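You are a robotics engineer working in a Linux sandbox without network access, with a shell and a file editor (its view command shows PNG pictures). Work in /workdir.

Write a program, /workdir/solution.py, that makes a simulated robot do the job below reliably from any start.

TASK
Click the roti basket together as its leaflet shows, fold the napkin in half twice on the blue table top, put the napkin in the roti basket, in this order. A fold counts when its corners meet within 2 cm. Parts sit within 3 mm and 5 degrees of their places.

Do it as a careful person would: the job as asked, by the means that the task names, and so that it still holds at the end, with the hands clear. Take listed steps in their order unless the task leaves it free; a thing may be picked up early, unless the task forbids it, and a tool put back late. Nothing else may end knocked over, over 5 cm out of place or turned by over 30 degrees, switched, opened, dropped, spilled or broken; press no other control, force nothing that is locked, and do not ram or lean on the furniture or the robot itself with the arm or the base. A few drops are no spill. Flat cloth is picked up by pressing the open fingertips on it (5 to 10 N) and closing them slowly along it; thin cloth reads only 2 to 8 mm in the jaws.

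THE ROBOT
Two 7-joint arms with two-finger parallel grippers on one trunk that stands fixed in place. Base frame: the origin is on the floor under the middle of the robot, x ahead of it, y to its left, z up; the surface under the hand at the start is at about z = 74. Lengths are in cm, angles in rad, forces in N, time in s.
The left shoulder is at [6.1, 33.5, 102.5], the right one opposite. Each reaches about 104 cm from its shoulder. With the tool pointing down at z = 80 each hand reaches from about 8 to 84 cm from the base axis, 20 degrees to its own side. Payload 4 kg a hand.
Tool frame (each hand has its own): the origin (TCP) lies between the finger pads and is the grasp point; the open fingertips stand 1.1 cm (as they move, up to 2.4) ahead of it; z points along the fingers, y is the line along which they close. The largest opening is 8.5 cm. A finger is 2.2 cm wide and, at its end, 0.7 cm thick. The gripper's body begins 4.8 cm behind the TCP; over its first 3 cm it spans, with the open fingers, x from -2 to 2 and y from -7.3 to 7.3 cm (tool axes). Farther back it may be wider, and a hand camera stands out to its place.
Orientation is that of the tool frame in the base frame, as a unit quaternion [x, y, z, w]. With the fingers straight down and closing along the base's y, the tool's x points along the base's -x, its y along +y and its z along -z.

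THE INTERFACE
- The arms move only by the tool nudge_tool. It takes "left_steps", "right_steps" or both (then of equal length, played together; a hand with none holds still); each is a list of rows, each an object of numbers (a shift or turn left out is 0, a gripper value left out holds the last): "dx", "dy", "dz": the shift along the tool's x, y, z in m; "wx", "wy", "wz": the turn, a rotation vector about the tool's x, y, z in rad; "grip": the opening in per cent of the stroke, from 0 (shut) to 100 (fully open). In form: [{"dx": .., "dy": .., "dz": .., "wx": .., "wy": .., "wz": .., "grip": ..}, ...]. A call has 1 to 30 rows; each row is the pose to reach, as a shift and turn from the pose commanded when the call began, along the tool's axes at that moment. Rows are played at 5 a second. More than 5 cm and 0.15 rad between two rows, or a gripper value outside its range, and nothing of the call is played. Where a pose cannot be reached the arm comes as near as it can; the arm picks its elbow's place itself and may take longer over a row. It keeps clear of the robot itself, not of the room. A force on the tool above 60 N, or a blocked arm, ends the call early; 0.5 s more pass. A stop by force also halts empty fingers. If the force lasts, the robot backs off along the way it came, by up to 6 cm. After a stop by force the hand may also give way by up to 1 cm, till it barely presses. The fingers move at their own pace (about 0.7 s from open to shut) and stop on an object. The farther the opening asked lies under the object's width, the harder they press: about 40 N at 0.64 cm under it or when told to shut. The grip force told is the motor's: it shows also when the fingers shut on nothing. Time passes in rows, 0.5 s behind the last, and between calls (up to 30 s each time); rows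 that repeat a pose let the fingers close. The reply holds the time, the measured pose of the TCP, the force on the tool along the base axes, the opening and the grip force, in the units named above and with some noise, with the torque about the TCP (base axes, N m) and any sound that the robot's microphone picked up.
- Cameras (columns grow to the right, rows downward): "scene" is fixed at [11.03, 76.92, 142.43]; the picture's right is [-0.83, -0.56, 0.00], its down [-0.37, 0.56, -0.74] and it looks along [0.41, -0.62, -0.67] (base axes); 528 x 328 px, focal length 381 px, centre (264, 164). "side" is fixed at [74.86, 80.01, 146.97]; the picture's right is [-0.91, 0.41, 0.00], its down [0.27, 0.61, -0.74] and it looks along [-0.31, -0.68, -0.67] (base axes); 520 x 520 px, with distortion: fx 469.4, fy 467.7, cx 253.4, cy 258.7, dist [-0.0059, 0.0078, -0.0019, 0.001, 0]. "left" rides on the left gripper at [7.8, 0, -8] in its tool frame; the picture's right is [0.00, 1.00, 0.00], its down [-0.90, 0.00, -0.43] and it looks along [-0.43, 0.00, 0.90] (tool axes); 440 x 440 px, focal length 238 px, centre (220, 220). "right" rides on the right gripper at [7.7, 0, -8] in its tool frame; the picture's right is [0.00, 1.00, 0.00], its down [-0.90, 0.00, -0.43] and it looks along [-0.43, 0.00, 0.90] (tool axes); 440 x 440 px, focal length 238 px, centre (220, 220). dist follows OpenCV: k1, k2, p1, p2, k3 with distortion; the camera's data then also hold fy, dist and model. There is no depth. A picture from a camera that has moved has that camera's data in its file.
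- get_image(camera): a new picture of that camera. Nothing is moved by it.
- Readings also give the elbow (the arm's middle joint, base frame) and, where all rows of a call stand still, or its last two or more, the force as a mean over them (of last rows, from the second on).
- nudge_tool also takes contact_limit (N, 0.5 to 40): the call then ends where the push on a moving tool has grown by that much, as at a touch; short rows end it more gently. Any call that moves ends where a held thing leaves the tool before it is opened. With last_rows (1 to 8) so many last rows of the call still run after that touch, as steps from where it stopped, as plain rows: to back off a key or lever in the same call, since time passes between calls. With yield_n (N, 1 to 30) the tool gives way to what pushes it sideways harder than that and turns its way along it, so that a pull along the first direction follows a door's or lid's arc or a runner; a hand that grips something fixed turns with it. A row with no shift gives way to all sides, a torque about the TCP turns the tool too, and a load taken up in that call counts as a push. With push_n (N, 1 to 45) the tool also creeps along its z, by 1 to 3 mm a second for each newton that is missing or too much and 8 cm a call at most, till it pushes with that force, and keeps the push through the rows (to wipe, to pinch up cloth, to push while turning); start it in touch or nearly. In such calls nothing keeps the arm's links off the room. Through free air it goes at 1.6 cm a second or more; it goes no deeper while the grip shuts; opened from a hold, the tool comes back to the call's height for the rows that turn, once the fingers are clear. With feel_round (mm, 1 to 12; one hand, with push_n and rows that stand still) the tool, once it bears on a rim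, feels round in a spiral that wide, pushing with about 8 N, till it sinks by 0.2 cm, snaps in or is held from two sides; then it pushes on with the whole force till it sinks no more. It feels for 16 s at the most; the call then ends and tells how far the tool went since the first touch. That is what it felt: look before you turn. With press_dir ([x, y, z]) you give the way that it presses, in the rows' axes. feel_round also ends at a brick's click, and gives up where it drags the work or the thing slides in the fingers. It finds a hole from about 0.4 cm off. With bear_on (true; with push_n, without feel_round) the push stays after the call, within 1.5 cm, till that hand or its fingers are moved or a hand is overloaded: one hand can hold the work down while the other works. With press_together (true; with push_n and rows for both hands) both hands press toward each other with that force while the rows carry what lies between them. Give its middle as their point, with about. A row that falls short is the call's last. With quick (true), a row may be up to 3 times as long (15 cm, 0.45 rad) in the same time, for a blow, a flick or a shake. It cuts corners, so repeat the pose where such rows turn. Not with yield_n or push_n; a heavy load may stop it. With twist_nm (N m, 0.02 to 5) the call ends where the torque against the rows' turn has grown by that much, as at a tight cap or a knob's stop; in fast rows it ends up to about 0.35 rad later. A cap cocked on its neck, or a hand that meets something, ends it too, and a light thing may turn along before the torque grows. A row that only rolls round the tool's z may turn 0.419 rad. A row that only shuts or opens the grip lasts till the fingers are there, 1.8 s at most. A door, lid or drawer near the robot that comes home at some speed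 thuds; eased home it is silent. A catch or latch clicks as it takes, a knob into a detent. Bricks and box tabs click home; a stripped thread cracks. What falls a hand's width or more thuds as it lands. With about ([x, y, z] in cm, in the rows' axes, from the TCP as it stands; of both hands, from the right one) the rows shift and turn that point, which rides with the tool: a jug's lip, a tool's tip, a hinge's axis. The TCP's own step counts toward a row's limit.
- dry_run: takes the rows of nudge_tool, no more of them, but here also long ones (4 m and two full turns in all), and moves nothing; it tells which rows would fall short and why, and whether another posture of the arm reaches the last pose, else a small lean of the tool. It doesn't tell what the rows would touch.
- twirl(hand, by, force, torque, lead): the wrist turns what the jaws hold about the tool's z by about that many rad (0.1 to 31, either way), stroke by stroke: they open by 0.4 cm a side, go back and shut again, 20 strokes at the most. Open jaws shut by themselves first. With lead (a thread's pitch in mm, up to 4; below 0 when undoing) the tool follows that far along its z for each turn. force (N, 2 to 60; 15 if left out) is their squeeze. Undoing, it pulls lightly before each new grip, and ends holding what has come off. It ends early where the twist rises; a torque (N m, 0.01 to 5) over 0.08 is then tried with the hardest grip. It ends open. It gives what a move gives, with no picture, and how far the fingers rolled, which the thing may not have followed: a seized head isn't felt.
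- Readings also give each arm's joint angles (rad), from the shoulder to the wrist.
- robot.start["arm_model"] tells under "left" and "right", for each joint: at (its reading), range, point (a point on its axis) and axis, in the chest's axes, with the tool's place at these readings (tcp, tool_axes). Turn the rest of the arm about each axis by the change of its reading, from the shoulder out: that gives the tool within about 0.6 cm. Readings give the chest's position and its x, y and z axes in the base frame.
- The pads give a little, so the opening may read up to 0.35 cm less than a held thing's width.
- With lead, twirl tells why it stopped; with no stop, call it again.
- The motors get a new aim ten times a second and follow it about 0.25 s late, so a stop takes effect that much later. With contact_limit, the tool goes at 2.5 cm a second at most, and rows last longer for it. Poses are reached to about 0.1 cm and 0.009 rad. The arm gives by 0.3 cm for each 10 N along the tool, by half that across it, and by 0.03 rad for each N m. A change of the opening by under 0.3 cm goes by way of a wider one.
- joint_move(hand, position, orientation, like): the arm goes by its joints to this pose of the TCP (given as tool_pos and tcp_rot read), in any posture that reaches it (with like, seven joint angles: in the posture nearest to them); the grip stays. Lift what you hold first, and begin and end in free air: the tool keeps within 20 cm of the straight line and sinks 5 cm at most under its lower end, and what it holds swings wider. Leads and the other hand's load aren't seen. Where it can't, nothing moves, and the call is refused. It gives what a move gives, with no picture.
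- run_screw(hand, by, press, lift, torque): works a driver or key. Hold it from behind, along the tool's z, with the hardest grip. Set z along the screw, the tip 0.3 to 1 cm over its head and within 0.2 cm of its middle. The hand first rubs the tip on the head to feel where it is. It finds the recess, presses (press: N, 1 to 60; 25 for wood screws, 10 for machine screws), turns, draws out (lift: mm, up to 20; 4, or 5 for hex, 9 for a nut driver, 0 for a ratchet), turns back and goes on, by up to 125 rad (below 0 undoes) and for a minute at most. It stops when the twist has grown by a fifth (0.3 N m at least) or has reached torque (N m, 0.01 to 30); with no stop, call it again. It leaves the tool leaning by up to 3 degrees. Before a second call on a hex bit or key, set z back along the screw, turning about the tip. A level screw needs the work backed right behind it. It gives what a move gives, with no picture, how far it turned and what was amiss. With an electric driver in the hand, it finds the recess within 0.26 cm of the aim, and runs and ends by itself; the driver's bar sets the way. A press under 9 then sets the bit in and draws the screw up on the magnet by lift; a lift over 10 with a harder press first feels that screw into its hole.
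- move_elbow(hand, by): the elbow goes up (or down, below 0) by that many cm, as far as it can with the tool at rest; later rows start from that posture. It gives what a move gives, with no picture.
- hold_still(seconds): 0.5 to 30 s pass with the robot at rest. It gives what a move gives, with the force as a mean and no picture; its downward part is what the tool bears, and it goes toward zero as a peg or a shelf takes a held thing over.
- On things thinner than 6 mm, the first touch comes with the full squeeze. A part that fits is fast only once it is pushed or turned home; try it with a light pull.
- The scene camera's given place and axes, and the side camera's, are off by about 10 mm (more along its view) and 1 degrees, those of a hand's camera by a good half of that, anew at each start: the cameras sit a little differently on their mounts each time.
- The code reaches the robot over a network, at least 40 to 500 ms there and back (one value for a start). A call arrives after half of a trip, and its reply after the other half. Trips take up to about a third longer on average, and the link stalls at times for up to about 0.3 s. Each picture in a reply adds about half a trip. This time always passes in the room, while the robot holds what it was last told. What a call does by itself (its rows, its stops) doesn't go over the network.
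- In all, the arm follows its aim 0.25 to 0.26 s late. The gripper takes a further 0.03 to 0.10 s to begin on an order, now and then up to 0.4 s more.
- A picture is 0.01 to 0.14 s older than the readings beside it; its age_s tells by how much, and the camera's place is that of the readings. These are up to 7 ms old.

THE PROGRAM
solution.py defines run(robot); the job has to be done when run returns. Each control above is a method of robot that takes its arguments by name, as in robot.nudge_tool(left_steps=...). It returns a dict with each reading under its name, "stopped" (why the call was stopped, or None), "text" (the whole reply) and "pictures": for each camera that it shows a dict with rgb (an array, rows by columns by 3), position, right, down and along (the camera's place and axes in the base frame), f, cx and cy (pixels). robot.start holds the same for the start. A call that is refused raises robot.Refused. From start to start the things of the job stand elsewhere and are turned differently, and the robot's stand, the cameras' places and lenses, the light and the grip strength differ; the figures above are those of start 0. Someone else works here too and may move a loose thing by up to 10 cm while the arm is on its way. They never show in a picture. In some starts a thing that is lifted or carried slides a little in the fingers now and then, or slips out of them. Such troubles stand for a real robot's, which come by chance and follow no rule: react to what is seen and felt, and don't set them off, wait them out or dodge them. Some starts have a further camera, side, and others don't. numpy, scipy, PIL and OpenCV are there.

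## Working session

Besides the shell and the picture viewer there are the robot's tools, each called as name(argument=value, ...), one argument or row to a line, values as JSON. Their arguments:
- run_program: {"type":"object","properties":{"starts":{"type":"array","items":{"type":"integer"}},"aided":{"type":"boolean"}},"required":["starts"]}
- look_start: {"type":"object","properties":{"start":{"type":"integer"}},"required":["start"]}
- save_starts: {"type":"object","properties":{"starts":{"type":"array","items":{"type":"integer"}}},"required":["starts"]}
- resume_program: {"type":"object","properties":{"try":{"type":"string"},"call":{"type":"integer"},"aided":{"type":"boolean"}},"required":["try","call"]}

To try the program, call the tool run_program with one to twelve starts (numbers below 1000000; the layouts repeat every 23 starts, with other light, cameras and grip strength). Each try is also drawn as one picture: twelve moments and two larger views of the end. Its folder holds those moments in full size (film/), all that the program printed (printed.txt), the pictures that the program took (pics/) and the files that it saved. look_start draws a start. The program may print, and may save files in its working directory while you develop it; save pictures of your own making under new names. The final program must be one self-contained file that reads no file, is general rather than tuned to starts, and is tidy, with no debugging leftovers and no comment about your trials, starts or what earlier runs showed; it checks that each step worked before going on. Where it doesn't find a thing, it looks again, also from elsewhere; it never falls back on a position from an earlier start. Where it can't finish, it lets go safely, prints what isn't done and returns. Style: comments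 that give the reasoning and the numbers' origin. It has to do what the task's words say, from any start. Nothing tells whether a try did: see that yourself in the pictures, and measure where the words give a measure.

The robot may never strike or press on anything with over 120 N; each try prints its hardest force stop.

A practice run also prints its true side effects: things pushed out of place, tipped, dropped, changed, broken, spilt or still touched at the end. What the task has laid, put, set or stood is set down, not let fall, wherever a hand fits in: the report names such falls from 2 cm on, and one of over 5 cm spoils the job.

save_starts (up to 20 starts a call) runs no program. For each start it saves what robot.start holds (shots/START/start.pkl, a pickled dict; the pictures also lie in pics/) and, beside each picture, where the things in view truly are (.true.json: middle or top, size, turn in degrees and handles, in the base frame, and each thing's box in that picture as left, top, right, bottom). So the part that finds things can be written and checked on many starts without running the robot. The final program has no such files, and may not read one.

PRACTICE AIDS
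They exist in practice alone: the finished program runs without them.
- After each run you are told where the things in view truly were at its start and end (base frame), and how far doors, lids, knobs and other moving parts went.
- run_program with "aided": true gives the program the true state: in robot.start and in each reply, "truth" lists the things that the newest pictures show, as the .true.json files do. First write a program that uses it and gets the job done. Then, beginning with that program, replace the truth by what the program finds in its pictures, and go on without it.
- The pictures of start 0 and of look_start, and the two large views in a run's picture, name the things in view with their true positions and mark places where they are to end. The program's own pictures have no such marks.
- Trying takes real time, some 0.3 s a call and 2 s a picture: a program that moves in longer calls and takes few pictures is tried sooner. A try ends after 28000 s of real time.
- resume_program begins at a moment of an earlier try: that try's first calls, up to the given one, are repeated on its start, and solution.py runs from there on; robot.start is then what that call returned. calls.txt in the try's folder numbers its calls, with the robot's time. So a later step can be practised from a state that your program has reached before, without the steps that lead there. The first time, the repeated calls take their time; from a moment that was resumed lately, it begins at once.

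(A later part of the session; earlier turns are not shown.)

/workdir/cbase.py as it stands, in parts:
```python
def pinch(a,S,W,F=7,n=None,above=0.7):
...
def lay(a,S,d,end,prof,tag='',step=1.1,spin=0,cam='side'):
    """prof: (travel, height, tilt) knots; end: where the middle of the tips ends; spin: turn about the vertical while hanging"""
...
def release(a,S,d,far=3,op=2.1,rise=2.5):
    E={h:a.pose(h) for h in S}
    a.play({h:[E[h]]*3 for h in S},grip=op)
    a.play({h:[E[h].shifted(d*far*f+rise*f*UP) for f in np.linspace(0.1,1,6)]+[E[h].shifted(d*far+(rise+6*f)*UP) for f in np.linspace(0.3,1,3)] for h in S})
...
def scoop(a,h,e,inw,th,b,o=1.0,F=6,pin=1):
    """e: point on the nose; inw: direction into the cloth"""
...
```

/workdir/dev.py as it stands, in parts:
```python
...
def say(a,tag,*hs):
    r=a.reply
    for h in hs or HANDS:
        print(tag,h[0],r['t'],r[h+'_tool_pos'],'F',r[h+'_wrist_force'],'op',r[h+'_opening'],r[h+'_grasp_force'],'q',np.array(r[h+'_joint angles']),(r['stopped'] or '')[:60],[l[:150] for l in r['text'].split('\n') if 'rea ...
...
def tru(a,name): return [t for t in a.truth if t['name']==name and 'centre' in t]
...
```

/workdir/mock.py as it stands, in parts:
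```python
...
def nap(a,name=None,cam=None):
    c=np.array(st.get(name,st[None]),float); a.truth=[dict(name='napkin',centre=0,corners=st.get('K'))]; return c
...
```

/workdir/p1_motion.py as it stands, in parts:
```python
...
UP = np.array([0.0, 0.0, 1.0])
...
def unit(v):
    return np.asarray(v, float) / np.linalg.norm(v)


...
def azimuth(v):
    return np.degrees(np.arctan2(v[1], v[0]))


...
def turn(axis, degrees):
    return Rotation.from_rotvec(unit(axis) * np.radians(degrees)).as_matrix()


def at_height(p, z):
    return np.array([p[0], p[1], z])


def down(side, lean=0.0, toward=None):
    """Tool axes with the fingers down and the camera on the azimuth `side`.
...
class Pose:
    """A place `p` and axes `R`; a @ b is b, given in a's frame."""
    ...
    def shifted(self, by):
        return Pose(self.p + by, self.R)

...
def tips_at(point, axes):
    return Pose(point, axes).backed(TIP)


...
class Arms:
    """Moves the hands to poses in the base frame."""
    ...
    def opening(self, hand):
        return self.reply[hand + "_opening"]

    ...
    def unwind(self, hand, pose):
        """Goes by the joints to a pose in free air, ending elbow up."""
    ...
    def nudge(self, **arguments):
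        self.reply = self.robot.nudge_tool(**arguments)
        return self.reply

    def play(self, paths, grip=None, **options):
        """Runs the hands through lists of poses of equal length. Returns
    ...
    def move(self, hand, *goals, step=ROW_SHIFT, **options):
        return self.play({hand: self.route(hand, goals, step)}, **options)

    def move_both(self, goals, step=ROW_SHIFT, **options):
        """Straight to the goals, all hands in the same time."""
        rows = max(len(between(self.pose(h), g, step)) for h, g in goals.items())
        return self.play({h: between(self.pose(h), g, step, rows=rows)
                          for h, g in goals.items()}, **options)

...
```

run_program(
  starts=[5,28,51,74,97,120,143,166,189,212,235,258],
  aided=true,
)

```text
start 5: the program ran to its end; ended at 154 s after 55 calls; force stops 0; side effects: none; picture: runs/025_start5/film.png
truly, at the start (base frame, cm): roti basket middle [50.5, -26.1, 76.2], turned -97.0 degrees; steam grid middle [44.1, 32.6, 74.8], turned -93.0 degrees; steam grid middle [46.0, 51.4, 74.8], turned 115.0 degrees; basket handle middle [63.0, 43.8, 77.2], turned -90.0 degrees; rim trim middle [33.7, -25.5, 74.6], turned -94.0 degrees; basket handle middle [63.0, 36.8, 77.2], turned -90.0 degrees; rim trim middle [73.1, -18.4, 74.6], turned 63.0 degrees; napkin middle [52.6, 7.2, 74.0], its own corners [[36.2, 22.2, 74.1], [37.6, -8.0, 74.1], [68.0, -7.3, 74.2], [66.6, 23.0, 74.1]], 100% lying open; blue table top top [65.0, 3.3, 74.0], turned -90.0 degrees; roti basket top [50.5, -26.1, 75.2], turned -97.0 degrees; roti basket leaflet middle [83.1, 13.9, 87.3], turned -92.0 degrees
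truly, at the end (base frame, cm): roti basket middle [50.5, -26.1, 76.2], turned -97.0 degrees; steam grid middle [44.1, 32.6, 74.8], turned -93.0 degrees; steam grid middle [46.0, 51.4, 74.8], turned 115.0 degrees; basket handle middle [63.0, 43.8, 77.2], turned -90.0 degrees; rim trim middle [33.7, -25.5, 74.6], turned -94.0 degrees; basket handle middle [63.0, 36.8, 77.2], turned -90.0 degrees; rim trim middle [73.1, -18.4, 74.6], turned 63.0 degrees; napkin middle [50.1, -26.6, 75.0], its own corners [[59.2, -20.4, 74.5], [57.9, -20.7, 74.8], [56.6, -19.1, 74.5], [58.2, -20.8, 74.6]], 27% lying open; blue table top top [65.0, 3.3, 74.0], turned -90.0 degrees; roti basket top [50.5, -26.1, 75.2], turned -97.0 degrees

start 28: the program ran to its end; ended at 143 s after 55 calls; force stops 0; side effects: none; picture: runs/025_start28/film.png
truly, at the start (base frame, cm): roti basket middle [50.5, -26.1, 76.2], turned -97.0 degrees; steam grid middle [44.1, 32.6, 74.8], turned -93.0 degrees; steam grid middle [46.0, 51.4, 74.8], turned 115.0 degrees; basket handle middle [63.0, 43.8, 77.2], turned -90.0 degrees; rim trim middle [33.7, -25.5, 74.6], turned -94.0 degrees; basket handle middle [63.0, 36.8, 77.2], turned -90.0 degrees; rim trim middle [73.1, -18.4, 74.6], turned 63.0 degrees; napkin middle [52.6, 7.2, 74.0], its own corners [[36.2, 22.2, 74.1], [37.6, -8.0, 74.1], [68.0, -7.3, 74.2], [66.6, 23.0, 74.1]], 100% lying open; blue table top top [65.0, 3.3, 74.0], turned -90.0 degrees; roti basket top [50.5, -26.1, 75.2], turned -97.0 degrees
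truly, at the end (base frame, cm): roti basket middle [50.5, -26.1, 76.2], turned -97.0 degrees; steam grid middle [44.1, 32.6, 74.8], turned -93.0 degrees; steam grid middle [46.0, 51.4, 74.8], turned 115.0 degrees; basket handle middle [63.0, 43.8, 77.2], turned -90.0 degrees; rim trim middle [33.7, -25.5, 74.6], turned -94.0 degrees; basket handle middle [63.0, 36.8, 77.2], turned -90.0 degrees; rim trim middle [73.1, -18.4, 74.6], turned 63.0 degrees; napkin middle [49.0, -27.7, 75.3], its own corners [[58.7, -21.6, 74.5], [52.1, -20.0, 74.6], [51.0, -18.9, 74.5], [57.5, -22.5, 74.6]], 25% lying open; blue table top top [65.0, 3.3, 74.0], turned -90.0 degrees; roti basket top [50.5, -26.1, 75.2], turned -97.0 degrees

start 51: the program ran to its end; ended at 146 s after 57 calls; force stops 0; side effects: none; picture: runs/025_start51/film.png
truly, at the start (base frame, cm): roti basket middle [50.4, -26.1, 76.2], turned -97.0 degrees; steam grid middle [44.1, 32.6, 74.8], turned -93.0 degrees; steam grid middle [46.0, 51.3, 74.8], turned 115.0 degrees; basket handle middle [63.0, 43.7, 77.2], turned -90.0 degrees; rim trim middle [33.7, -25.5, 74.6], turned -94.0 degrees; basket handle middle [63.0, 36.8, 77.2], turned -90.0 degrees; rim trim middle [73.1, -18.4, 74.6], turned 63.0 degrees; napkin middle [52.6, 7.2, 74.0], its own corners [[36.3, 22.2, 74.1], [37.6, -8.1, 74.1], [68.0, -7.3, 74.2], [66.6, 22.9, 74.1]], 100% lying open; blue table top top [65.0, 3.3, 74.0], turned -90.0 degrees; roti basket top [50.4, -26.1, 75.2], turned -97.0 degrees; roti basket leaflet middle [83.1, 13.9, 87.3], turned -92.0 degrees
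truly, at the end (base frame, cm): roti basket middle [50.4, -26.1, 76.2], turned -97.0 degrees; steam grid middle [44.1, 32.6, 74.8], turned -93.0 degrees; steam grid middle [46.0, 51.3, 74.8], turned 115.0 degrees; basket handle middle [63.0, 43.7, 77.2], turned -90.0 degrees; rim trim middle [33.7, -25.5, 74.6], turned -94.0 degrees; basket handle middle [63.0, 36.8, 77.2], turned -90.0 degrees; rim trim middle [73.1, -18.4, 74.6], turned 63.0 degrees; napkin middle [50.5, -26.4, 75.0], its own corners [[59.4, -20.3, 74.5], [58.5, -21.0, 74.8], [57.5, -19.1, 74.6], [58.5, -20.3, 74.6]], 27% lying open; blue table top top [65.0, 3.3, 74.0], turned -90.0 degrees; roti basket top [50.4, -26.1, 75.2], turned -97.0 degrees

start 74: the program ran to its end; ended at 149 s after 55 calls; force stops 0; side effects: none; picture: runs/025_start74/film.png
truly, at the start (base frame, cm): roti basket middle [50.5, -26.1, 76.2], turned -97.0 degrees; steam grid middle [44.1, 32.6, 74.8], turned -93.0 degrees; steam grid middle [46.0, 51.4, 74.8], turned 115.0 degrees; basket handle middle [63.0, 43.8, 77.2], turned -90.0 degrees; rim trim middle [33.7, -25.5, 74.6], turned -94.0 degrees; basket handle middle [63.0, 36.8, 77.2], turned -90.0 degrees; rim trim middle [73.1, -18.4, 74.6], turned 63.0 degrees; napkin middle [52.6, 7.2, 74.0], its own corners [[36.2, 22.2, 74.1], [37.6, -8.0, 74.1], [68.0, -7.3, 74.2], [66.6, 23.0, 74.1]], 100% lying open; blue table top top [65.0, 3.3, 74.0], turned -90.0 degrees; roti basket top [50.5, -26.1, 75.2], turned -97.0 degrees; roti basket leaflet middle [83.1, 13.9, 87.3], turned -92.0 degrees
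truly, at the end (base frame, cm): roti basket middle [50.5, -26.1, 76.2], turned -97.0 degrees; steam grid middle [44.1, 32.6, 74.8], turned -93.0 degrees; steam grid middle [46.0, 51.4, 74.8], turned 115.0 degrees; basket handle middle [63.0, 43.8, 77.2], turned -90.0 degrees; rim trim middle [33.7, -25.5, 74.6], turned -94.0 degrees; basket handle middle [63.0, 36.8, 77.2], turned -90.0 degrees; rim trim middle [73.1, -18.4, 74.6], turned 63.0 degrees; napkin middle [50.0, -27.8, 75.2], its own corners [[59.9, -22.4, 74.5], [55.5, -22.9, 74.9], [53.8, -21.6, 74.6], [58.7, -22.9, 74.6]], 26% lying open; blue table top top [65.0, 3.3, 74.0], turned -90.0 degrees; roti basket top [50.5, -26.1, 75.2], turned -97.0 degrees

start 97: the program ran to its end; ended at 150 s after 55 calls; force stops 0; side effects: none; picture: runs/025_start97/film.png
truly, at the start (base frame, cm): roti basket middle [50.5, -26.1, 76.2], turned -97.0 degrees; steam grid middle [44.1, 32.6, 74.8], turned -93.0 degrees; steam grid middle [46.0, 51.4, 74.8], turned 115.0 degrees; basket handle middle [63.0, 43.8, 77.2], turned -90.0 degrees; rim trim middle [33.7, -25.5, 74.6], turned -94.0 degrees; basket handle middle [63.0, 36.8, 77.2], turned -90.0 degrees; rim trim middle [73.1, -18.4, 74.6], turned 63.0 degrees; napkin middle [52.6, 7.2, 74.0], its own corners [[36.2, 22.2, 74.1], [37.6, -8.0, 74.1], [68.0, -7.3, 74.2], [66.6, 23.0, 74.1]], 100% lying open; blue table top top [65.0, 3.3, 74.0], turned -90.0 degrees; roti basket top [50.5, -26.1, 75.2], turned -97.0 degrees; roti basket leaflet middle [83.1, 13.9, 87.3], turned -92.0 degrees
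truly, at the end (base frame, cm): roti basket middle [50.5, -26.1, 76.2], turned -97.0 degrees; steam grid middle [44.1, 32.6, 74.8], turned -93.0 degrees; steam grid middle [46.0, 51.4, 74.8], turned 115.0 degrees; basket handle middle [63.0, 43.8, 77.2], turned -90.0 degrees; rim trim middle [33.7, -25.5, 74.6], turned -94.0 degrees; basket handle middle [63.0, 36.8, 77.2], turned -90.0 degrees; rim trim middle [73.1, -18.4, 74.6], turned 63.0 degrees; napkin middle [50.2, -27.8, 75.1], its own corners [[59.2, -21.7, 74.5], [57.3, -21.9, 74.9], [56.8, -20.4, 74.6], [58.1, -21.5, 74.6]], 26% lying open; blue table top top [65.0, 3.3, 74.0], turned -90.0 degrees; roti basket top [50.5, -26.1, 75.2], turned -97.0 degrees

start 120: the program ran to its end; ended at 159 s after 55 calls; force stops 0; side effects: none; picture: runs/025_start120/film.png
truly, at the start (base frame, cm): roti basket middle [50.5, -26.1, 76.2], turned -97.0 degrees; steam grid middle [44.1, 32.6, 74.8], turned -93.0 degrees; steam grid middle [46.0, 51.4, 74.8], turned 115.0 degrees; basket handle middle [63.0, 43.8, 77.2], turned -90.0 degrees; rim trim middle [33.7, -25.5, 74.6], turned -94.0 degrees; basket handle middle [63.0, 36.8, 77.2], turned -90.0 degrees; rim trim middle [73.1, -18.4, 74.6], turned 63.0 degrees; napkin middle [52.6, 7.2, 74.0], its own corners [[36.2, 22.2, 74.1], [37.6, -8.0, 74.1], [68.0, -7.3, 74.2], [66.6, 23.0, 74.1]], 100% lying open; blue table top top [65.0, 3.3, 74.0], turned -90.0 degrees; roti basket top [50.5, -26.1, 75.2], turned -97.0 degrees; roti basket leaflet middle [83.1, 13.9, 87.3], turned -92.0 degrees
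truly, at the end (base frame, cm): roti basket middle [50.4, -26.1, 76.2], turned -97.0 degrees; steam grid middle [44.1, 32.6, 74.8], turned -93.0 degrees; steam grid middle [46.0, 51.4, 74.8], turned 115.0 degrees; basket handle middle [63.0, 43.8, 77.2], turned -90.0 degrees; rim trim middle [33.7, -25.5, 74.6], turned -94.0 degrees; basket handle middle [63.0, 36.8, 77.2], turned -90.0 degrees; rim trim middle [73.1, -18.4, 74.6], turned 63.0 degrees; napkin middle [48.0, -27.8, 75.1], its own corners [[57.2, -22.0, 74.5], [54.6, -20.4, 74.7], [53.1, -18.8, 74.5], [55.5, -22.2, 74.6]], 28% lying open; blue table top top [65.0, 3.3, 74.0], turned -90.0 degrees; roti basket top [50.4, -26.1, 75.2], turned -97.0 degrees

start 143: the program ran to its end; ended at 172 s after 57 calls; force stops 0; side effects: none; picture: runs/025_start143/film.png
truly, at the start (base frame, cm): roti basket middle [50.5, -26.1, 76.2], turned -97.0 degrees; steam grid middle [44.1, 32.6, 74.8], turned -93.0 degrees; steam grid middle [46.0, 51.4, 74.8], turned 115.0 degrees; basket handle middle [63.0, 43.8, 77.2], turned -90.0 degrees; rim trim middle [33.7, -25.5, 74.6], turned -94.0 degrees; basket handle middle [63.0, 36.8, 77.2], turned -90.0 degrees; rim trim middle [73.1, -18.4, 74.6], turned 63.0 degrees; napkin middle [52.6, 7.2, 74.0], its own corners [[36.2, 22.2, 74.1], [37.6, -8.0, 74.1], [68.0, -7.3, 74.2], [66.6, 23.0, 74.1]], 100% lying open; blue table top top [65.0, 3.3, 74.0], turned -90.0 degrees; roti basket top [50.5, -26.1, 75.2], turned -97.0 degrees; roti basket leaflet middle [83.1, 13.9, 87.3], turned -92.0 degrees
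truly, at the end (base frame, cm): roti basket middle [50.5, -26.1, 76.2], turned -97.0 degrees; steam grid middle [44.1, 32.6, 74.8], turned -93.0 degrees; steam grid middle [46.0, 51.4, 74.8], turned 115.0 degrees; basket handle middle [63.0, 43.8, 77.2], turned -90.0 degrees; rim trim middle [33.7, -25.5, 74.6], turned -94.0 degrees; basket handle middle [63.0, 36.8, 77.2], turned -90.0 degrees; rim trim middle [73.1, -18.4, 74.6], turned 63.0 degrees; napkin middle [49.3, -27.7, 75.3], its own corners [[58.2, -20.8, 74.5], [55.3, -21.3, 74.8], [54.8, -19.7, 74.5], [57.5, -21.5, 74.6]], 27% lying open; blue table top top [65.0, 3.3, 74.0], turned -90.0 degrees; roti basket top [50.5, -26.1, 75.2], turned -97.0 degrees

start 166: the program ran to its end; ended at 161 s after 55 calls; force stops 0; side effects: none; picture: runs/025_start166/film.png
truly, at the start (base frame, cm): roti basket middle [50.4, -26.1, 76.2], turned -97.0 degrees; steam grid middle [44.1, 32.6, 74.8], turned -93.0 degrees; steam grid middle [46.0, 51.3, 74.8], turned 115.0 degrees; basket handle middle [63.0, 43.7, 77.2], turned -90.0 degrees; rim trim middle [33.7, -25.5, 74.6], turned -94.0 degrees; basket handle middle [63.0, 36.8, 77.2], turned -90.0 degrees; rim trim middle [73.1, -18.4, 74.6], turned 63.0 degrees; napkin middle [52.6, 7.2, 74.0], its own corners [[36.3, 22.2, 74.1], [37.6, -8.1, 74.1], [68.0, -7.3, 74.2], [66.6, 22.9, 74.1]], 100% lying open; blue table top top [65.0, 3.3, 74.0], turned -90.0 degrees; roti basket top [50.4, -26.1, 75.2], turned -97.0 degrees; roti basket leaflet middle [83.1, 13.9, 87.3], turned -92.0 degrees
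truly, at the end (base frame, cm): roti basket middle [50.4, -26.1, 76.2], turned -97.0 degrees; steam grid middle [44.1, 32.6, 74.8], turned -93.0 degrees; steam grid middle [46.0, 51.3, 74.8], turned 115.0 degrees; basket handle middle [63.0, 43.7, 77.2], turned -90.0 degrees; rim trim middle [33.7, -25.5, 74.6], turned -94.0 degrees; basket handle middle [63.0, 36.8, 77.2], turned -90.0 degrees; rim trim middle [73.1, -18.4, 74.6], turned 63.0 degrees; napkin middle [49.2, -28.2, 75.2], its own corners [[59.0, -23.2, 74.5], [51.6, -22.1, 74.9], [50.2, -21.0, 74.6], [57.6, -22.6, 74.6]], 25% lying open; blue table top top [65.0, 3.3, 74.0], turned -90.0 degrees; roti basket top [50.4, -26.1, 75.2], turned -97.0 degrees

start 189: the program ran to its end; ended at 168 s after 55 calls; force stops 0; side effects: none; picture: runs/025_start189/film.png
truly, at the start (base frame, cm): roti basket middle [50.4, -26.1, 76.2], turned -97.0 degrees; steam grid middle [44.1, 32.6, 74.8], turned -93.0 degrees; steam grid middle [46.0, 51.3, 74.8], turned 115.0 degrees; basket handle middle [63.0, 43.7, 77.2], turned -90.0 degrees; rim trim middle [33.7, -25.5, 74.6], turned -94.0 degrees; basket handle middle [63.0, 36.8, 77.2], turned -90.0 degrees; rim trim middle [73.1, -18.4, 74.6], turned 63.0 degrees; napkin middle [52.6, 7.2, 74.0], its own corners [[36.3, 22.2, 74.1], [37.6, -8.1, 74.1], [68.0, -7.3, 74.2], [66.6, 22.9, 74.1]], 100% lying open; blue table top top [65.0, 3.3, 74.0], turned -90.0 degrees; roti basket top [50.4, -26.1, 75.2], turned -97.0 degrees
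truly, at the end (base frame, cm): roti basket middle [50.4, -26.1, 76.2], turned -97.0 degrees; steam grid middle [44.1, 32.6, 74.8], turned -93.0 degrees; steam grid middle [46.0, 51.3, 74.8], turned 115.0 degrees; basket handle middle [63.0, 43.7, 77.2], turned -90.0 degrees; rim trim middle [33.7, -25.5, 74.6], turned -94.0 degrees; basket handle middle [63.0, 36.8, 77.2], turned -90.0 degrees; rim trim middle [73.1, -18.4, 74.6], turned 63.0 degrees; napkin middle [49.2, -27.9, 75.1], its own corners [[57.4, -20.4, 74.5], [57.6, -23.1, 75.0], [56.6, -21.4, 74.6], [56.4, -21.1, 74.6]], 26% lying open; blue table top top [65.0, 3.3, 74.0], turned -90.0 degrees; roti basket top [50.4, -26.1, 75.2], turned -97.0 degrees

start 212: the program ran to its end; ended at 160 s after 55 calls; force stops 0; side effects: none; picture: runs/025_start212/film.png
truly, at the start (base frame, cm): roti basket middle [50.5, -26.1, 76.2], turned -97.0 degrees; steam grid middle [44.1, 32.6, 74.8], turned -93.0 degrees; steam grid middle [46.0, 51.4, 74.8], turned 115.0 degrees; basket handle middle [63.0, 43.8, 77.2], turned -90.0 degrees; rim trim middle [33.7, -25.5, 74.6], turned -94.0 degrees; basket handle middle [63.0, 36.8, 77.2], turned -90.0 degrees; rim trim middle [73.1, -18.4, 74.6], turned 63.0 degrees; napkin middle [52.6, 7.2, 74.0], its own corners [[36.2, 22.2, 74.1], [37.6, -8.0, 74.1], [68.0, -7.3, 74.2], [66.6, 23.0, 74.1]], 100% lying open; blue table top top [65.0, 3.3, 74.0], turned -90.0 degrees; roti basket top [50.5, -26.1, 75.2], turned -97.0 degrees; roti basket leaflet middle [83.1, 13.9, 87.3], turned -92.0 degrees
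truly, at the end (base frame, cm): roti basket middle [50.5, -26.1, 76.2], turned -97.0 degrees; steam grid middle [44.1, 32.6, 74.8], turned -93.0 degrees; steam grid middle [46.0, 51.4, 74.8], turned 115.0 degrees; basket handle middle [63.0, 43.8, 77.2], turned -90.0 degrees; rim trim middle [33.7, -25.5, 74.6], turned -94.0 degrees; basket handle middle [63.0, 36.8, 77.2], turned -90.0 degrees; rim trim middle [73.1, -18.4, 74.6], turned 63.0 degrees; napkin middle [49.3, -29.4, 75.3], its own corners [[56.5, -20.7, 74.5], [57.3, -23.9, 75.1], [56.1, -22.4, 74.6], [56.2, -23.8, 74.6]], 25% lying open; blue table top top [65.0, 3.3, 74.0], turned -90.0 degrees; roti basket top [50.5, -26.1, 75.2], turned -97.0 degrees

start 235: the program ran to its end; ended at 148 s after 57 calls; force stops 0; side effects: none; picture: runs/025_start235/film.png
truly, at the start (base frame, cm): roti basket middle [50.5, -26.1, 76.2], turned -97.0 degrees; steam grid middle [44.1, 32.6, 74.8], turned -93.0 degrees; steam grid middle [46.0, 51.4, 74.8], turned 115.0 degrees; basket handle middle [63.0, 43.8, 77.2], turned -90.0 degrees; rim trim middle [33.7, -25.5, 74.6], turned -94.0 degrees; basket handle middle [63.0, 36.8, 77.2], turned -90.0 degrees; rim trim middle [73.1, -18.4, 74.6], turned 63.0 degrees; napkin middle [52.6, 7.2, 74.0], its own corners [[36.2, 22.2, 74.1], [37.6, -8.0, 74.1], [68.0, -7.3, 74.2], [66.6, 23.0, 74.1]], 100% lying open; blue table top top [65.0, 3.3, 74.0], turned -90.0 degrees; roti basket top [50.5, -26.1, 75.2], turned -97.0 degrees
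truly, at the end (base frame, cm): roti basket middle [50.5, -26.1, 76.2], turned -97.0 degrees; steam grid middle [44.1, 32.6, 74.8], turned -93.0 degrees; steam grid middle [46.0, 51.4, 74.8], turned 115.0 degrees; basket handle middle [63.0, 43.8, 77.2], turned -90.0 degrees; rim trim middle [33.7, -25.5, 74.6], turned -94.0 degrees; basket handle middle [63.0, 36.8, 77.2], turned -90.0 degrees; rim trim middle [73.1, -18.4, 74.6], turned 63.0 degrees; napkin middle [48.6, -27.0, 75.1], its own corners [[56.0, -19.8, 74.5], [56.3, -20.8, 74.8], [55.5, -19.4, 74.7], [55.0, -20.0, 74.6]], 26% lying open; blue table top top [65.0, 3.3, 74.0], turned -90.0 degrees; roti basket top [50.5, -26.1, 75.2], turned -97.0 degrees

start 258: the program ran to its end; ended at 152 s after 55 calls; force stops 0; side effects: none; picture: runs/025_start258/film.png
truly, at the start (base frame, cm): roti basket middle [50.5, -26.1, 76.2], turned -97.0 degrees; steam grid middle [44.1, 32.6, 74.8], turned -93.0 degrees; steam grid middle [46.0, 51.4, 74.8], turned 115.0 degrees; basket handle middle [63.0, 43.8, 77.2], turned -90.0 degrees; rim trim middle [33.7, -25.5, 74.6], turned -94.0 degrees; basket handle middle [63.0, 36.8, 77.2], turned -90.0 degrees; rim trim middle [73.1, -18.4, 74.6], turned 63.0 degrees; napkin middle [52.6, 7.2, 74.0], its own corners [[36.2, 22.2, 74.1], [37.6, -8.0, 74.1], [68.0, -7.3, 74.2], [66.6, 23.0, 74.1]], 100% lying open; blue table top top [65.0, 3.3, 74.0], turned -90.0 degrees; roti basket top [50.5, -26.1, 75.2], turned -97.0 degrees; roti basket leaflet middle [83.1, 13.9, 87.3], turned -92.0 degrees
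truly, at the end (base frame, cm): roti basket middle [50.5, -26.1, 76.2], turned -97.0 degrees; steam grid middle [44.1, 32.6, 74.8], turned -93.0 degrees; steam grid middle [46.0, 51.4, 74.8], turned 115.0 degrees; basket handle middle [63.0, 43.8, 77.2], turned -90.0 degrees; rim trim middle [33.7, -25.5, 74.6], turned -94.0 degrees; basket handle middle [63.0, 36.8, 77.2], turned -90.0 degrees; rim trim middle [73.1, -18.4, 74.6], turned 63.0 degrees; napkin middle [50.7, -28.0, 75.1], its own corners [[60.1, -22.5, 74.5], [59.4, -24.5, 75.3], [58.4, -21.8, 74.7], [59.0, -22.2, 74.6]], 26% lying open; blue table top top [65.0, 3.3, 74.0], turned -90.0 degrees; roti basket top [50.5, -26.1, 75.2], turned -97.0 degrees
```

```bash
cd /workdir && cat > r9.py <<'E'
import glob,sys,numpy as np
f=lambda x:'('+' '.join('%4.1f'%v for v in x)+')'
R=[np.array(l.split()[1:],float) for d in glob.glob(f'runs/{sys.argv[1]}_*') for l in open(d+'/log.txt') if l.startswith('RES')]
R.sort(key=lambda r:tuple(r[:3]))
e=lambda c:max(np.linalg.norm(a-b) for a in c for b in c)
for r in R:
    c1=r[-24:-12].reshape(4,3); c2=r[-12:].reshape(4,3)
    print(*['%g'%x for x in r[:-24]],'|',*['DA%s BA%s CB%s %.1f |'%(f((c[3]-c[0])[:2]),f((c[1]-c[0])[:2]),f((c[2]-c[1])[:2]),e(c)) for c in (c1,c2)])
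E
python r9.py 025 | sed 's/  */ /g'; grep -l Trace runs/025*/log.txt
```

```text
0 0 0 | DA(-0.6 -0.4) BA(-0.1 -0.5) CB(-1.4 1.6) 2.1 | DA(-0.6 -0.4) BA(-3.2 1.8) CB(-1.7 1.2) 5.7 |
0 4 2 | DA(-0.9 -0.1) BA( 0.0 0.0) CB(-0.9 1.3) 1.6 | DA(-1.0 -0.2) BA(-0.6 0.6) CB(-1.5 1.2) 2.8 |
0 8 1 | DA(-0.7 -0.3) BA( 0.0 -0.3) CB(-1.3 1.6) 2.1 | DA(-0.7 -0.4) BA(-0.7 0.2) CB(-1.6 1.4) 2.8 |
1 1 0 | DA(-0.7 -0.4) BA(-0.2 -0.6) CB(-1.4 1.7) 2.2 | DA(-1.0 -0.3) BA(-7.2 3.1) CB(-1.9 0.8) 9.9 |
1 5 2 | DA(-1.1 -0.2) BA( 0.4 -0.6) CB(-1.4 1.7) 2.2 | DA(-1.8 -0.1) BA(-4.0 1.5) CB(-2.0 0.9) 6.5 |
1 9 1 | DA(-0.7 -0.4) BA( 0.7 -0.7) CB(-1.7 1.9) 2.6 | DA(-0.9 -0.4) BA(-6.8 3.4) CB(-2.2 0.9) 10.0 |
2 2 0 | DA(-0.5 -0.4) BA( 0.0 -0.4) CB(-1.4 1.6) 2.1 | DA(-0.5 -0.4) BA(-2.9 0.5) CB(-1.4 1.2) 4.6 |
2 6 2 | DA(-0.7 -0.3) BA( 0.5 -0.2) CB(-1.3 1.6) 2.1 | DA(-0.7 -0.3) BA(-2.3 1.2) CB(-1.5 1.2) 4.5 |
2 10 1 | DA(-0.8 -0.3) BA( 0.6 -0.6) CB(-1.0 1.5) 1.8 | DA(-0.7 -0.3) BA(-2.1 0.8) CB(-1.2 1.2) 3.9 |
3 3 0 | DA(-0.7 -0.2) BA( 0.5 -0.9) CB(-1.1 1.4) 1.8 | DA(-0.9 -0.3) BA(-9.4 -1.4) CB(-1.4 0.4) 10.8 |
3 7 2 | DA(-0.9 -0.2) BA( 0.6 -0.2) CB(-0.2 0.9) 1.6 | DA(-1.1 -0.3) BA(-8.9 -0.1) CB(-0.7 0.5) 9.6 |
3 11 1 | DA(-0.9 -0.3) BA( 0.6 -0.9) CB(-0.6 0.9) 1.6 | DA(-1.0 -0.3) BA(-9.0 -0.7) CB(-0.9 0.3) 9.9 |
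4 0 1 | DA(-0.7 -0.4) BA( 0.2 -0.4) CB(-1.6 1.8) 2.4 | DA(-0.6 -0.4) BA( 0.3 -0.2) CB(-1.8 1.6) 2.4 |
4 4 0 | DA(-0.6 -0.3) BA( 0.0 -0.4) CB(-1.1 1.5) 1.9 | DA(-0.6 -0.4) BA(-0.5 -0.9) CB(-1.0 1.4) 1.8 |
4 8 2 | DA(-0.8 -0.4) BA( 1.7 -1.5) CB(-1.3 1.7) 2.7 | DA(-0.7 -0.4) BA( 1.8 -1.8) CB(-1.5 1.6) 2.9 |
5 1 1 | DA(-1.0 -0.2) BA( 0.4 -0.7) CB(-1.5 1.6) 2.2 | DA(-1.0 -0.2) BA( 0.3 -0.5) CB(-1.5 1.5) 2.1 |
5 5 0 | DA(-0.6 -0.3) BA( 0.2 -0.7) CB(-1.5 1.6) 2.2 | DA(-0.6 -0.3) BA( 0.4 -0.5) CB(-1.6 1.4) 2.1 |
5 9 2 | DA(-0.9 -0.4) BA( 0.7 -0.6) CB(-1.6 1.7) 2.4 | DA(-1.0 -0.3) BA( 0.4 -0.3) CB(-1.6 1.5) 2.2 |
6 2 1 | DA(-0.6 -0.3) BA( 0.1 -0.4) CB(-1.4 1.7) 2.2 | DA(-0.7 -0.5) BA(-0.7 2.2) CB(-1.6 1.3) 4.3 |
6 6 0 | DA(-0.6 -0.3) BA( 0.0 -0.4) CB(-1.4 1.7) 2.2 | DA(-0.6 -0.4) BA(-0.4 0.6) CB(-1.7 1.5) 3.0 |
6 10 2 | DA(-0.9 -0.1) BA( 0.7 -0.9) CB(-0.8 1.5) 1.8 | DA(-0.9 -0.2) BA(-0.2 0.8) CB(-0.9 1.3) 2.4 |
7 3 1 | DA(-0.9 -0.2) BA( 0.6 -0.1) CB(-1.2 1.6) 2.0 | DA(-1.0 -0.2) BA(-0.3 0.6) CB(-1.3 1.4) 2.6 |
7 7 0 | DA(-0.6 -0.4) BA( 0.2 -0.7) CB(-0.7 1.2) 1.4 | DA(-0.7 -0.3) BA(-0.9 0.3) CB(-0.6 1.0) 2.0 |
7 11 2 | DA(-1.2 -0.3) BA(-0.1 -0.1) CB(-0.6 0.7) 1.2 | DA(-1.1 -0.2) BA(-1.0 0.9) CB(-0.5 0.6) 2.1 |
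8 0 2 | DA(-0.8 -0.3) BA( 0.2 -0.2) CB(-1.8 1.8) 2.6 | DA(-0.7 -0.4) BA(-0.7 0.6) CB(-1.9 1.7) 3.5 |
8 4 1 | DA(-0.8 -0.2) BA(-0.2 0.1) CB(-0.9 1.4) 1.9 | DA(-0.8 -0.2) BA(-1.0 0.8) CB(-1.1 1.3) 3.0 |
8 8 0 | DA(-0.7 -0.3) BA(-0.1 -0.7) CB(-1.4 1.6) 2.2 | DA(-0.6 -0.3) BA(-0.9 0.3) CB(-1.4 1.3) 2.8 |
9 1 2 | DA(-1.0 -0.2) BA( 0.3 -0.4) CB(-1.5 1.6) 2.2 | DA(-1.1 -0.2) BA(-6.9 2.3) CB(-1.7 0.9) 9.2 |
9 5 1 | DA(-0.7 -0.3) BA( 0.7 -0.7) CB(-1.5 1.8) 2.4 | DA(-1.0 -0.3) BA(-7.3 2.2) CB(-1.7 0.8) 9.5 |
9 9 0 | DA(-0.5 -0.4) BA( 0.1 -0.7) CB(-1.5 1.8) 2.4 | DA(-0.7 -0.5) BA(-7.7 1.7) CB(-1.9 0.9) 9.9 |
10 2 2 | DA(-0.8 -0.4) BA( 0.0 0.3) CB(-1.4 1.7) 2.5 | DA(-0.8 -0.4) BA( 0.0 0.0) CB(-1.5 1.6) 2.2 |
10 6 1 | DA(-0.6 -0.3) BA( 0.7 -0.5) CB(-1.4 1.9) 2.4 | DA(-0.7 -0.3) BA( 0.5 -0.5) CB(-1.7 1.7) 2.4 |
10 10 0 | DA(-0.6 -0.4) BA( 0.7 -1.2) CB(-1.2 1.5) 1.9 | DA(-0.6 -0.4) BA( 0.6 -1.1) CB(-1.4 1.4) 2.0 |
11 3 2 | DA(-1.0 -0.2) BA( 1.0 -0.2) CB(-1.1 1.4) 2.0 | DA(-1.0 -0.3) BA(-5.5 -0.8) CB(-1.2 0.6) 6.7 |
11 7 1 | DA(-0.7 -0.2) BA( 0.4 0.1) CB(-0.4 1.1) 1.6 | DA(-0.8 -0.2) BA(-5.0 0.1) CB(-1.2 0.9) 6.3 |
11 11 0 | DA(-0.8 -0.2) BA( 0.2 -0.6) CB(-0.6 0.9) 1.1 | DA(-0.8 -0.3) BA(-6.4 -1.4) CB(-1.1 0.4) 7.6 |
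12 0 3 | DA(-0.8 -0.4) BA(-0.7 0.6) CB(-1.9 1.7) 3.5 | DA(-0.8 -0.3) BA(-0.8 0.7) CB(-1.8 1.6) 3.5 |
12 4 3 | DA(-1.0 -0.2) BA(-0.5 0.6) CB(-1.6 1.1) 2.7 | DA(-0.9 -0.3) BA(-0.5 0.6) CB(-1.6 1.1) 2.7 |
12 8 3 | DA(-0.7 -0.4) BA( 1.8 -1.8) CB(-1.5 1.6) 2.9 | DA(-0.8 -0.4) BA( 1.7 -1.7) CB(-1.4 1.5) 2.8 |
13 1 3 | DA(-1.1 -0.2) BA(-6.9 2.3) CB(-1.7 0.9) 9.2 | DA(-1.1 -0.2) BA(-6.9 2.3) CB(-1.7 0.9) 9.2 |
13 5 3 | DA(-1.8 -0.1) BA(-4.1 1.5) CB(-1.9 0.9) 6.5 | DA(-1.8 -0.1) BA(-4.1 1.5) CB(-1.9 0.9) 6.5 |
13 9 3 | DA(-0.9 -0.4) BA( 0.4 -0.3) CB(-1.5 1.5) 2.1 | DA(-1.0 -0.3) BA( 0.4 -0.3) CB(-1.6 1.5) 2.2 |
14 2 3 | DA(-0.7 -0.4) BA( 0.0 0.1) CB(-1.5 1.5) 2.2 | DA(-0.8 -0.4) BA( 0.0 0.2) CB(-1.6 1.4) 2.3 |
14 6 3 | DA(-0.7 -0.3) BA(-2.3 1.1) CB(-1.5 1.3) 4.5 | DA(-0.7 -0.3) BA(-2.4 1.1) CB(-1.5 1.2) 4.5 |
14 10 3 | DA(-0.9 -0.2) BA( 0.0 0.8) CB(-1.0 1.3) 2.3 | DA(-0.9 -0.2) BA(-0.1 0.8) CB(-1.0 1.2) 2.3 |
15 3 3 | DA(-1.0 -0.3) BA(-5.5 -0.9) CB(-1.2 0.6) 6.7 | DA(-1.0 -0.3) BA(-5.4 -1.0) CB(-1.2 0.7) 6.6 |
15 7 3 | DA(-1.1 -0.3) BA(-8.9 -0.1) CB(-0.7 0.5) 9.6 | DA(-1.1 -0.2) BA(-8.9 0.0) CB(-0.7 0.5) 9.6 |
15 11 3 | DA(-1.1 -0.2) BA(-1.0 1.0) CB(-0.5 0.5) 2.1 | DA(-1.2 -0.2) BA(-1.0 1.0) CB(-0.5 0.6) 2.2 |
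100.3 7 1.15 | DA(-0.8 -0.3) BA(-0.8 0.7) CB(-1.8 1.6) 3.5 | DA(-1.0 -0.4) BA(-1.3 -0.3) CB(-1.3 1.6) 2.9 |
100.3 9 0.41 | DA(-0.7 -0.3) BA(-2.4 1.1) CB(-1.5 1.2) 4.5 | DA(-0.7 -0.7) BA(-2.9 -0.5) CB(-0.5 1.6) 3.6 |
100.45 7 0.28 | DA(-1.0 -0.3) BA(-5.4 -1.0) CB(-1.2 0.7) 6.6 | DA(-1.2 -0.5) BA(-4.4 -0.5) CB(-1.7 1.3) 6.2 |
100.45 9 0.31 | DA(-1.0 -0.3) BA( 0.4 -0.3) CB(-1.6 1.5) 2.2 | DA(-0.3 -3.1) BA( 0.8 -3.2) CB(-1.2 1.5) 3.4 |
112.3 7 0.29 | DA(-1.1 -0.2) BA(-6.9 2.3) CB(-1.7 0.9) 9.2 | DA(-1.2 -0.9) BA(-6.6 1.6) CB(-1.1 1.1) 8.2 |
112.3 9 0.85 | DA(-1.1 -0.2) BA(-8.9 0.0) CB(-0.7 0.5) 9.6 | DA(-1.4 0.6) BA(-7.4 1.1) CB(-1.4 1.1) 9.1 |
112.45 7 0.87 | DA(-0.9 -0.3) BA(-0.5 0.6) CB(-1.6 1.1) 2.7 | DA(-1.1 0.2) BA(-1.9 -0.2) CB(-0.5 1.5) 2.7 |
112.45 9 1.04 | DA(-0.9 -0.2) BA(-0.1 0.8) CB(-1.0 1.2) 2.3 | DA(-1.0 -0.2) BA( 0.3 -1.0) CB(-0.8 1.4) 1.6 |
130.3 7 1.16 | DA(-0.8 -0.4) BA( 0.0 0.2) CB(-1.6 1.4) 2.3 | DA(-0.9 0.0) BA(-0.9 -0.7) CB(-1.0 1.9) 2.2 |
130.3 9 0.37 | DA(-0.8 -0.4) BA( 1.7 -1.7) CB(-1.4 1.5) 2.8 | DA(-1.0 -0.7) BA( 0.2 -2.7) CB(-1.0 1.7) 2.8 |
130.45 7 0.32 | DA(-1.8 -0.1) BA(-4.1 1.5) CB(-1.9 0.9) 6.5 | DA(-1.7 -0.2) BA(-2.6 1.6) CB(-1.5 1.6) 5.2 |
130.45 9 0.28 | DA(-1.2 -0.2) BA(-1.0 1.0) CB(-0.5 0.6) 2.2 | DA(-1.1 0.3) BA(-0.7 -2.0) CB(-1.0 2.7) 2.9 |
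```

```bash
cd /workdir
python - <<'E'
import glob,re,ast,numpy as np
for k in range(12):
    out=[]
    for run,n1,n2 in(('023','f1','over'),('024','f1_0','f2_0'),('025','f1','a0')):
        L=open(f'runs/{run}_start{5+23*k}/log.txt').read()
        m=re.search(r'pinched r \S+ (\[.*?\]) F (\[.*?\]) op (\S+) (\S+)',L)
        c=[np.array(ast.literal_eval(re.search(r'^%s (\[\[.*\]\])'%n,L,re.M).group(1))) for n in(n1,n2)]
        out.append(f"{m.group(1)} op {m.group(3)} gf {m.group(4)} CB {np.round((c[1][2]-c[1][1])[:2],1)}")
    print(k,' | '.join(out))
E
```

```text
0 [52.72, -4.54, 76.5] op 0.21 gf 31.6 CB [-1.5  1.6] | [52.7, -4.57, 76.52] op 0.19 gf 24.2 CB [-1.   1.6] | [52.75, -4.53, 76.52] op 0.23 gf 31.7 CB [-1.4  1.6]
1 [52.73, -4.51, 76.51] op 0.2 gf 15.1 CB [-0.3  0.3] | [52.76, -4.57, 76.51] op 0.19 gf 8.9 CB [-1.2  1.8] | [52.81, -4.57, 76.51] op 0.21 gf 16.1 CB [-1.4  1.7]
2 [52.7, -4.68, 76.52] op 0.36 gf 3.5 CB [-1.5  1.7] | [52.73, -4.66, 76.52] op 0.2 gf 20.8 CB [-1.3  1.5] | [52.77, -4.6, 76.51] op 0.2 gf 6.1 CB [-1.4  1.6]
3 [52.68, -4.49, 76.51] op 0.15 gf 41.8 CB [-1.   1.6] | [52.69, -4.53, 76.51] op 0.21 gf 15.7 CB [-1.6  1.6] | [52.78, -4.46, 76.51] op 0.17 gf 41.5 CB [-1.1  1.4]
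4 [52.69, -4.48, 76.51] op 0.22 gf 14.1 CB [-1.4  1.8] | [52.7, -4.5, 76.5] op 0.22 gf 35.3 CB [-0.9  1.4] | [52.75, -4.48, 76.5] op 0.22 gf 34.5 CB [-1.1  1.5]
5 [52.7, -4.58, 76.52] op 0.2 gf 37.8 CB [3.6 6.8] | [52.79, -4.57, 76.52] op 0.2 gf 19.4 CB [-1.5  1.6] | [52.79, -4.56, 76.52] op 0.23 gf 19.9 CB [-1.5  1.6]
6 [52.81, -4.57, 76.52] op 0.17 gf 36.7 CB [-1.3  1.5] | [52.79, -4.58, 76.52] op 0.16 gf 36.4 CB [-1.1  1.3] | [52.82, -4.58, 76.5] op 0.21 gf 36.8 CB [-1.4  1.7]
7 [52.93, -4.54, 76.5] op 0.16 gf 43.8 CB [0.  0.2] | [52.8, -4.53, 76.5] op 0.16 gf 43.9 CB [-0.6  0.9] | [52.8, -4.53, 76.5] op 0.16 gf 43.9 CB [-0.7  1.2]
8 [52.74, -4.53, 76.52] op 0.19 gf 7.4 CB [-1.   1.3] | [52.82, -4.52, 76.51] op 0.21 gf 24.2 CB [-2.7 -1.1] | [52.8, -4.54, 76.53] op 0.21 gf 8.1 CB [-1.4  1.6]
9 [52.65, -4.55, 76.52] op 0.24 gf 4.9 CB [-0.8 -0.8] | [52.76, -4.65, 76.52] op 0.19 gf 36.4 CB [-1.4  1.7] | [52.71, -4.55, 76.52] op 0.25 gf 5.1 CB [-1.5  1.8]
10 [52.82, -4.56, 76.54] op 0.18 gf 43.7 CB [-1.5  1.8] | [52.71, -4.54, 76.54] op 0.18 gf 43.7 CB [-0.3  1.7] | [52.71, -4.62, 76.51] op 0.22 gf 24.1 CB [-1.2  1.5]
11 [52.83, -4.59, 76.52] op 0.2 gf 25.7 CB [-0.3  0.4] | [52.72, -4.58, 76.52] op 0.17 gf 42.3 CB [-1.4  1.4] | [52.83, -4.59, 76.52] op 0.2 gf 25.7 CB [-0.6  0.9]
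```

```bash
cd /workdir && cat > c10.py <<'E'
SETS=[(4.4,1.5),(4.4,2.2),(4.4,4.3),(6.5,1.5),(6.5,2.2),(6.5,3.2),(8.4,2.2),(8.4,3.2),(4.4,3.2),(5.4,2.2),(4.4,5.4),(3.6,2.2)]
def main(robot,k):
    a=Arms(robot); O=np.array([41,3,74.]); h='right'; W,ins=SETS[k]
    a.unwind('left',Pose([48,24,92],down(60))); a.unwind('right',Pose([48,-12,92],down(-60)))
    A,B,C,D=nap(a)
    ml,mr=(A+D)/2,(B+C)/2; u=unit(at_height(ml-mr,0)); yaw=azimuth(u); d=np.cross(UP,u)
    S={'left':tips_at(ml-ins*u,down(yaw)),'right':tips_at(mr+ins*u,down(yaw+180))}
    a.move_both({h:S[h].shifted(5*UP) for h in S},grip=W)
    pinch(a,S,W); a.nudge(left_steps=[{'grip':0}]*3,right_steps=[{'grip':0}]*3); say(a,'firm')
    lay(a,S,d,O,[(0,17,0),(21,0.6,0)]); release(a,['left'],d)
    a.move('left',Pose([44,34,90],down(90,-35)),Pose([44,31,82],down(90,-35)),grip=8.5); c1=nap(a,'f1','left')
    R0=S[h].R; r=np.linalg.norm(ml-mr)/2-ins; dx=0
    def at(t,z): return tips_at(O-d*dx+turn(UP,t)@(-u)*(np.sqrt(r*r-max(0,z-1.6)**2))+z*UP,turn(UP,t)@R0)
    def go(*K,n=6): a.play({h:[at(*(np.array(k0)+f*(np.array(k1)-k0))) for k0,k1 in zip(K,K[1:]) for f in np.linspace(0,1,2+int(max(abs(k1[0]-k0[0])/n,abs(k1[1]-k0[1])/(n/4))))[1:]]})
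    E=(180,1.6); CONE=[(0,0.7),(15,4),(45,6),(135,6),(165,4),E]
    go(*CONE); c2=nap(a,'a0','left'); print('RES',0,W,ins,a.opening(h),*c1.ravel(),*c2.ravel())
    go(E,(180,0.7)); c3=nap(a,'a1','left'); print('RES',1,W,ins,a.opening(h),*c2.ravel(),*c3.ravel())
    go((180,0.7),(165,4),(135,6),(45,6),(15,4),(0,1),(-8,1),(0,0.7),n=7); release(a,[h],d); c1=nap(a,'f1b')
    K=np.array(tru(a,'napkin')[0]['corners']); nose=np.sort((K-O)@d)[2:].mean(); print('K',K.tolist(),nose)
    th=(0,12)[k%2]; b=(2.5,3.5,4.5)[k//2%3]; r=15.1-2.2; 
    a.move(h,Pose(O-r*u+10*UP,down(yaw+180)))
    P=scoop(a,h,O+nose*d-r*u,-d,th,b); dx=b-nose-0.3; R0=down(yaw+180)
    go(*CONE); c2=nap(a,'b0','left'); print('RES',2,th,b,a.opening(h),*c1.ravel(),*c2.ravel())
    release(a,[h],d); nap(a,'f2')
E
cat p1_motion.py dev.py cbase.py c10.py > solution.py
for k in 1 6 7 11; do python mock.py 5 $k "{None:[[36.2,22.2,74],[37.6,-8,74],[68,-7.3,74],[66.6,23,74]],'K':[[39,2,74],[54,2,74],[54,19,74],[39,19,74]]}" | grep -v '^RES\|^K'; done
```

```text
(24, 'right') 0.97 [40.22 -9.95 77.94] [ 36.84  15.43 153.67]
(25, 'right') 0.97 [40.22 -9.95 77.94] [ 36.84  15.43 153.67]
(26, 'right') 0.97 [40.22 -9.95 77.94] [ 36.84  15.43 153.67]
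(24, 'right') 0.97 [40.22 -9.95 77.94] [ 36.84  15.43 153.67]
(25, 'right') 0.97 [40.22 -9.95 77.94] [ 36.84  15.43 153.67]
(26, 'right') 0.97 [40.22 -9.95 77.94] [ 36.84  15.43 153.67]
(24, 'right') 0.91 [41.3 -9.9 77.8] [ 37.67  15.98 150.96]
(25, 'right') 0.91 [41.3 -9.9 77.8] [ 37.67  15.98 150.96]
(26, 'right') 0.91 [41.3 -9.9 77.8] [ 37.67  15.98 150.96]
```

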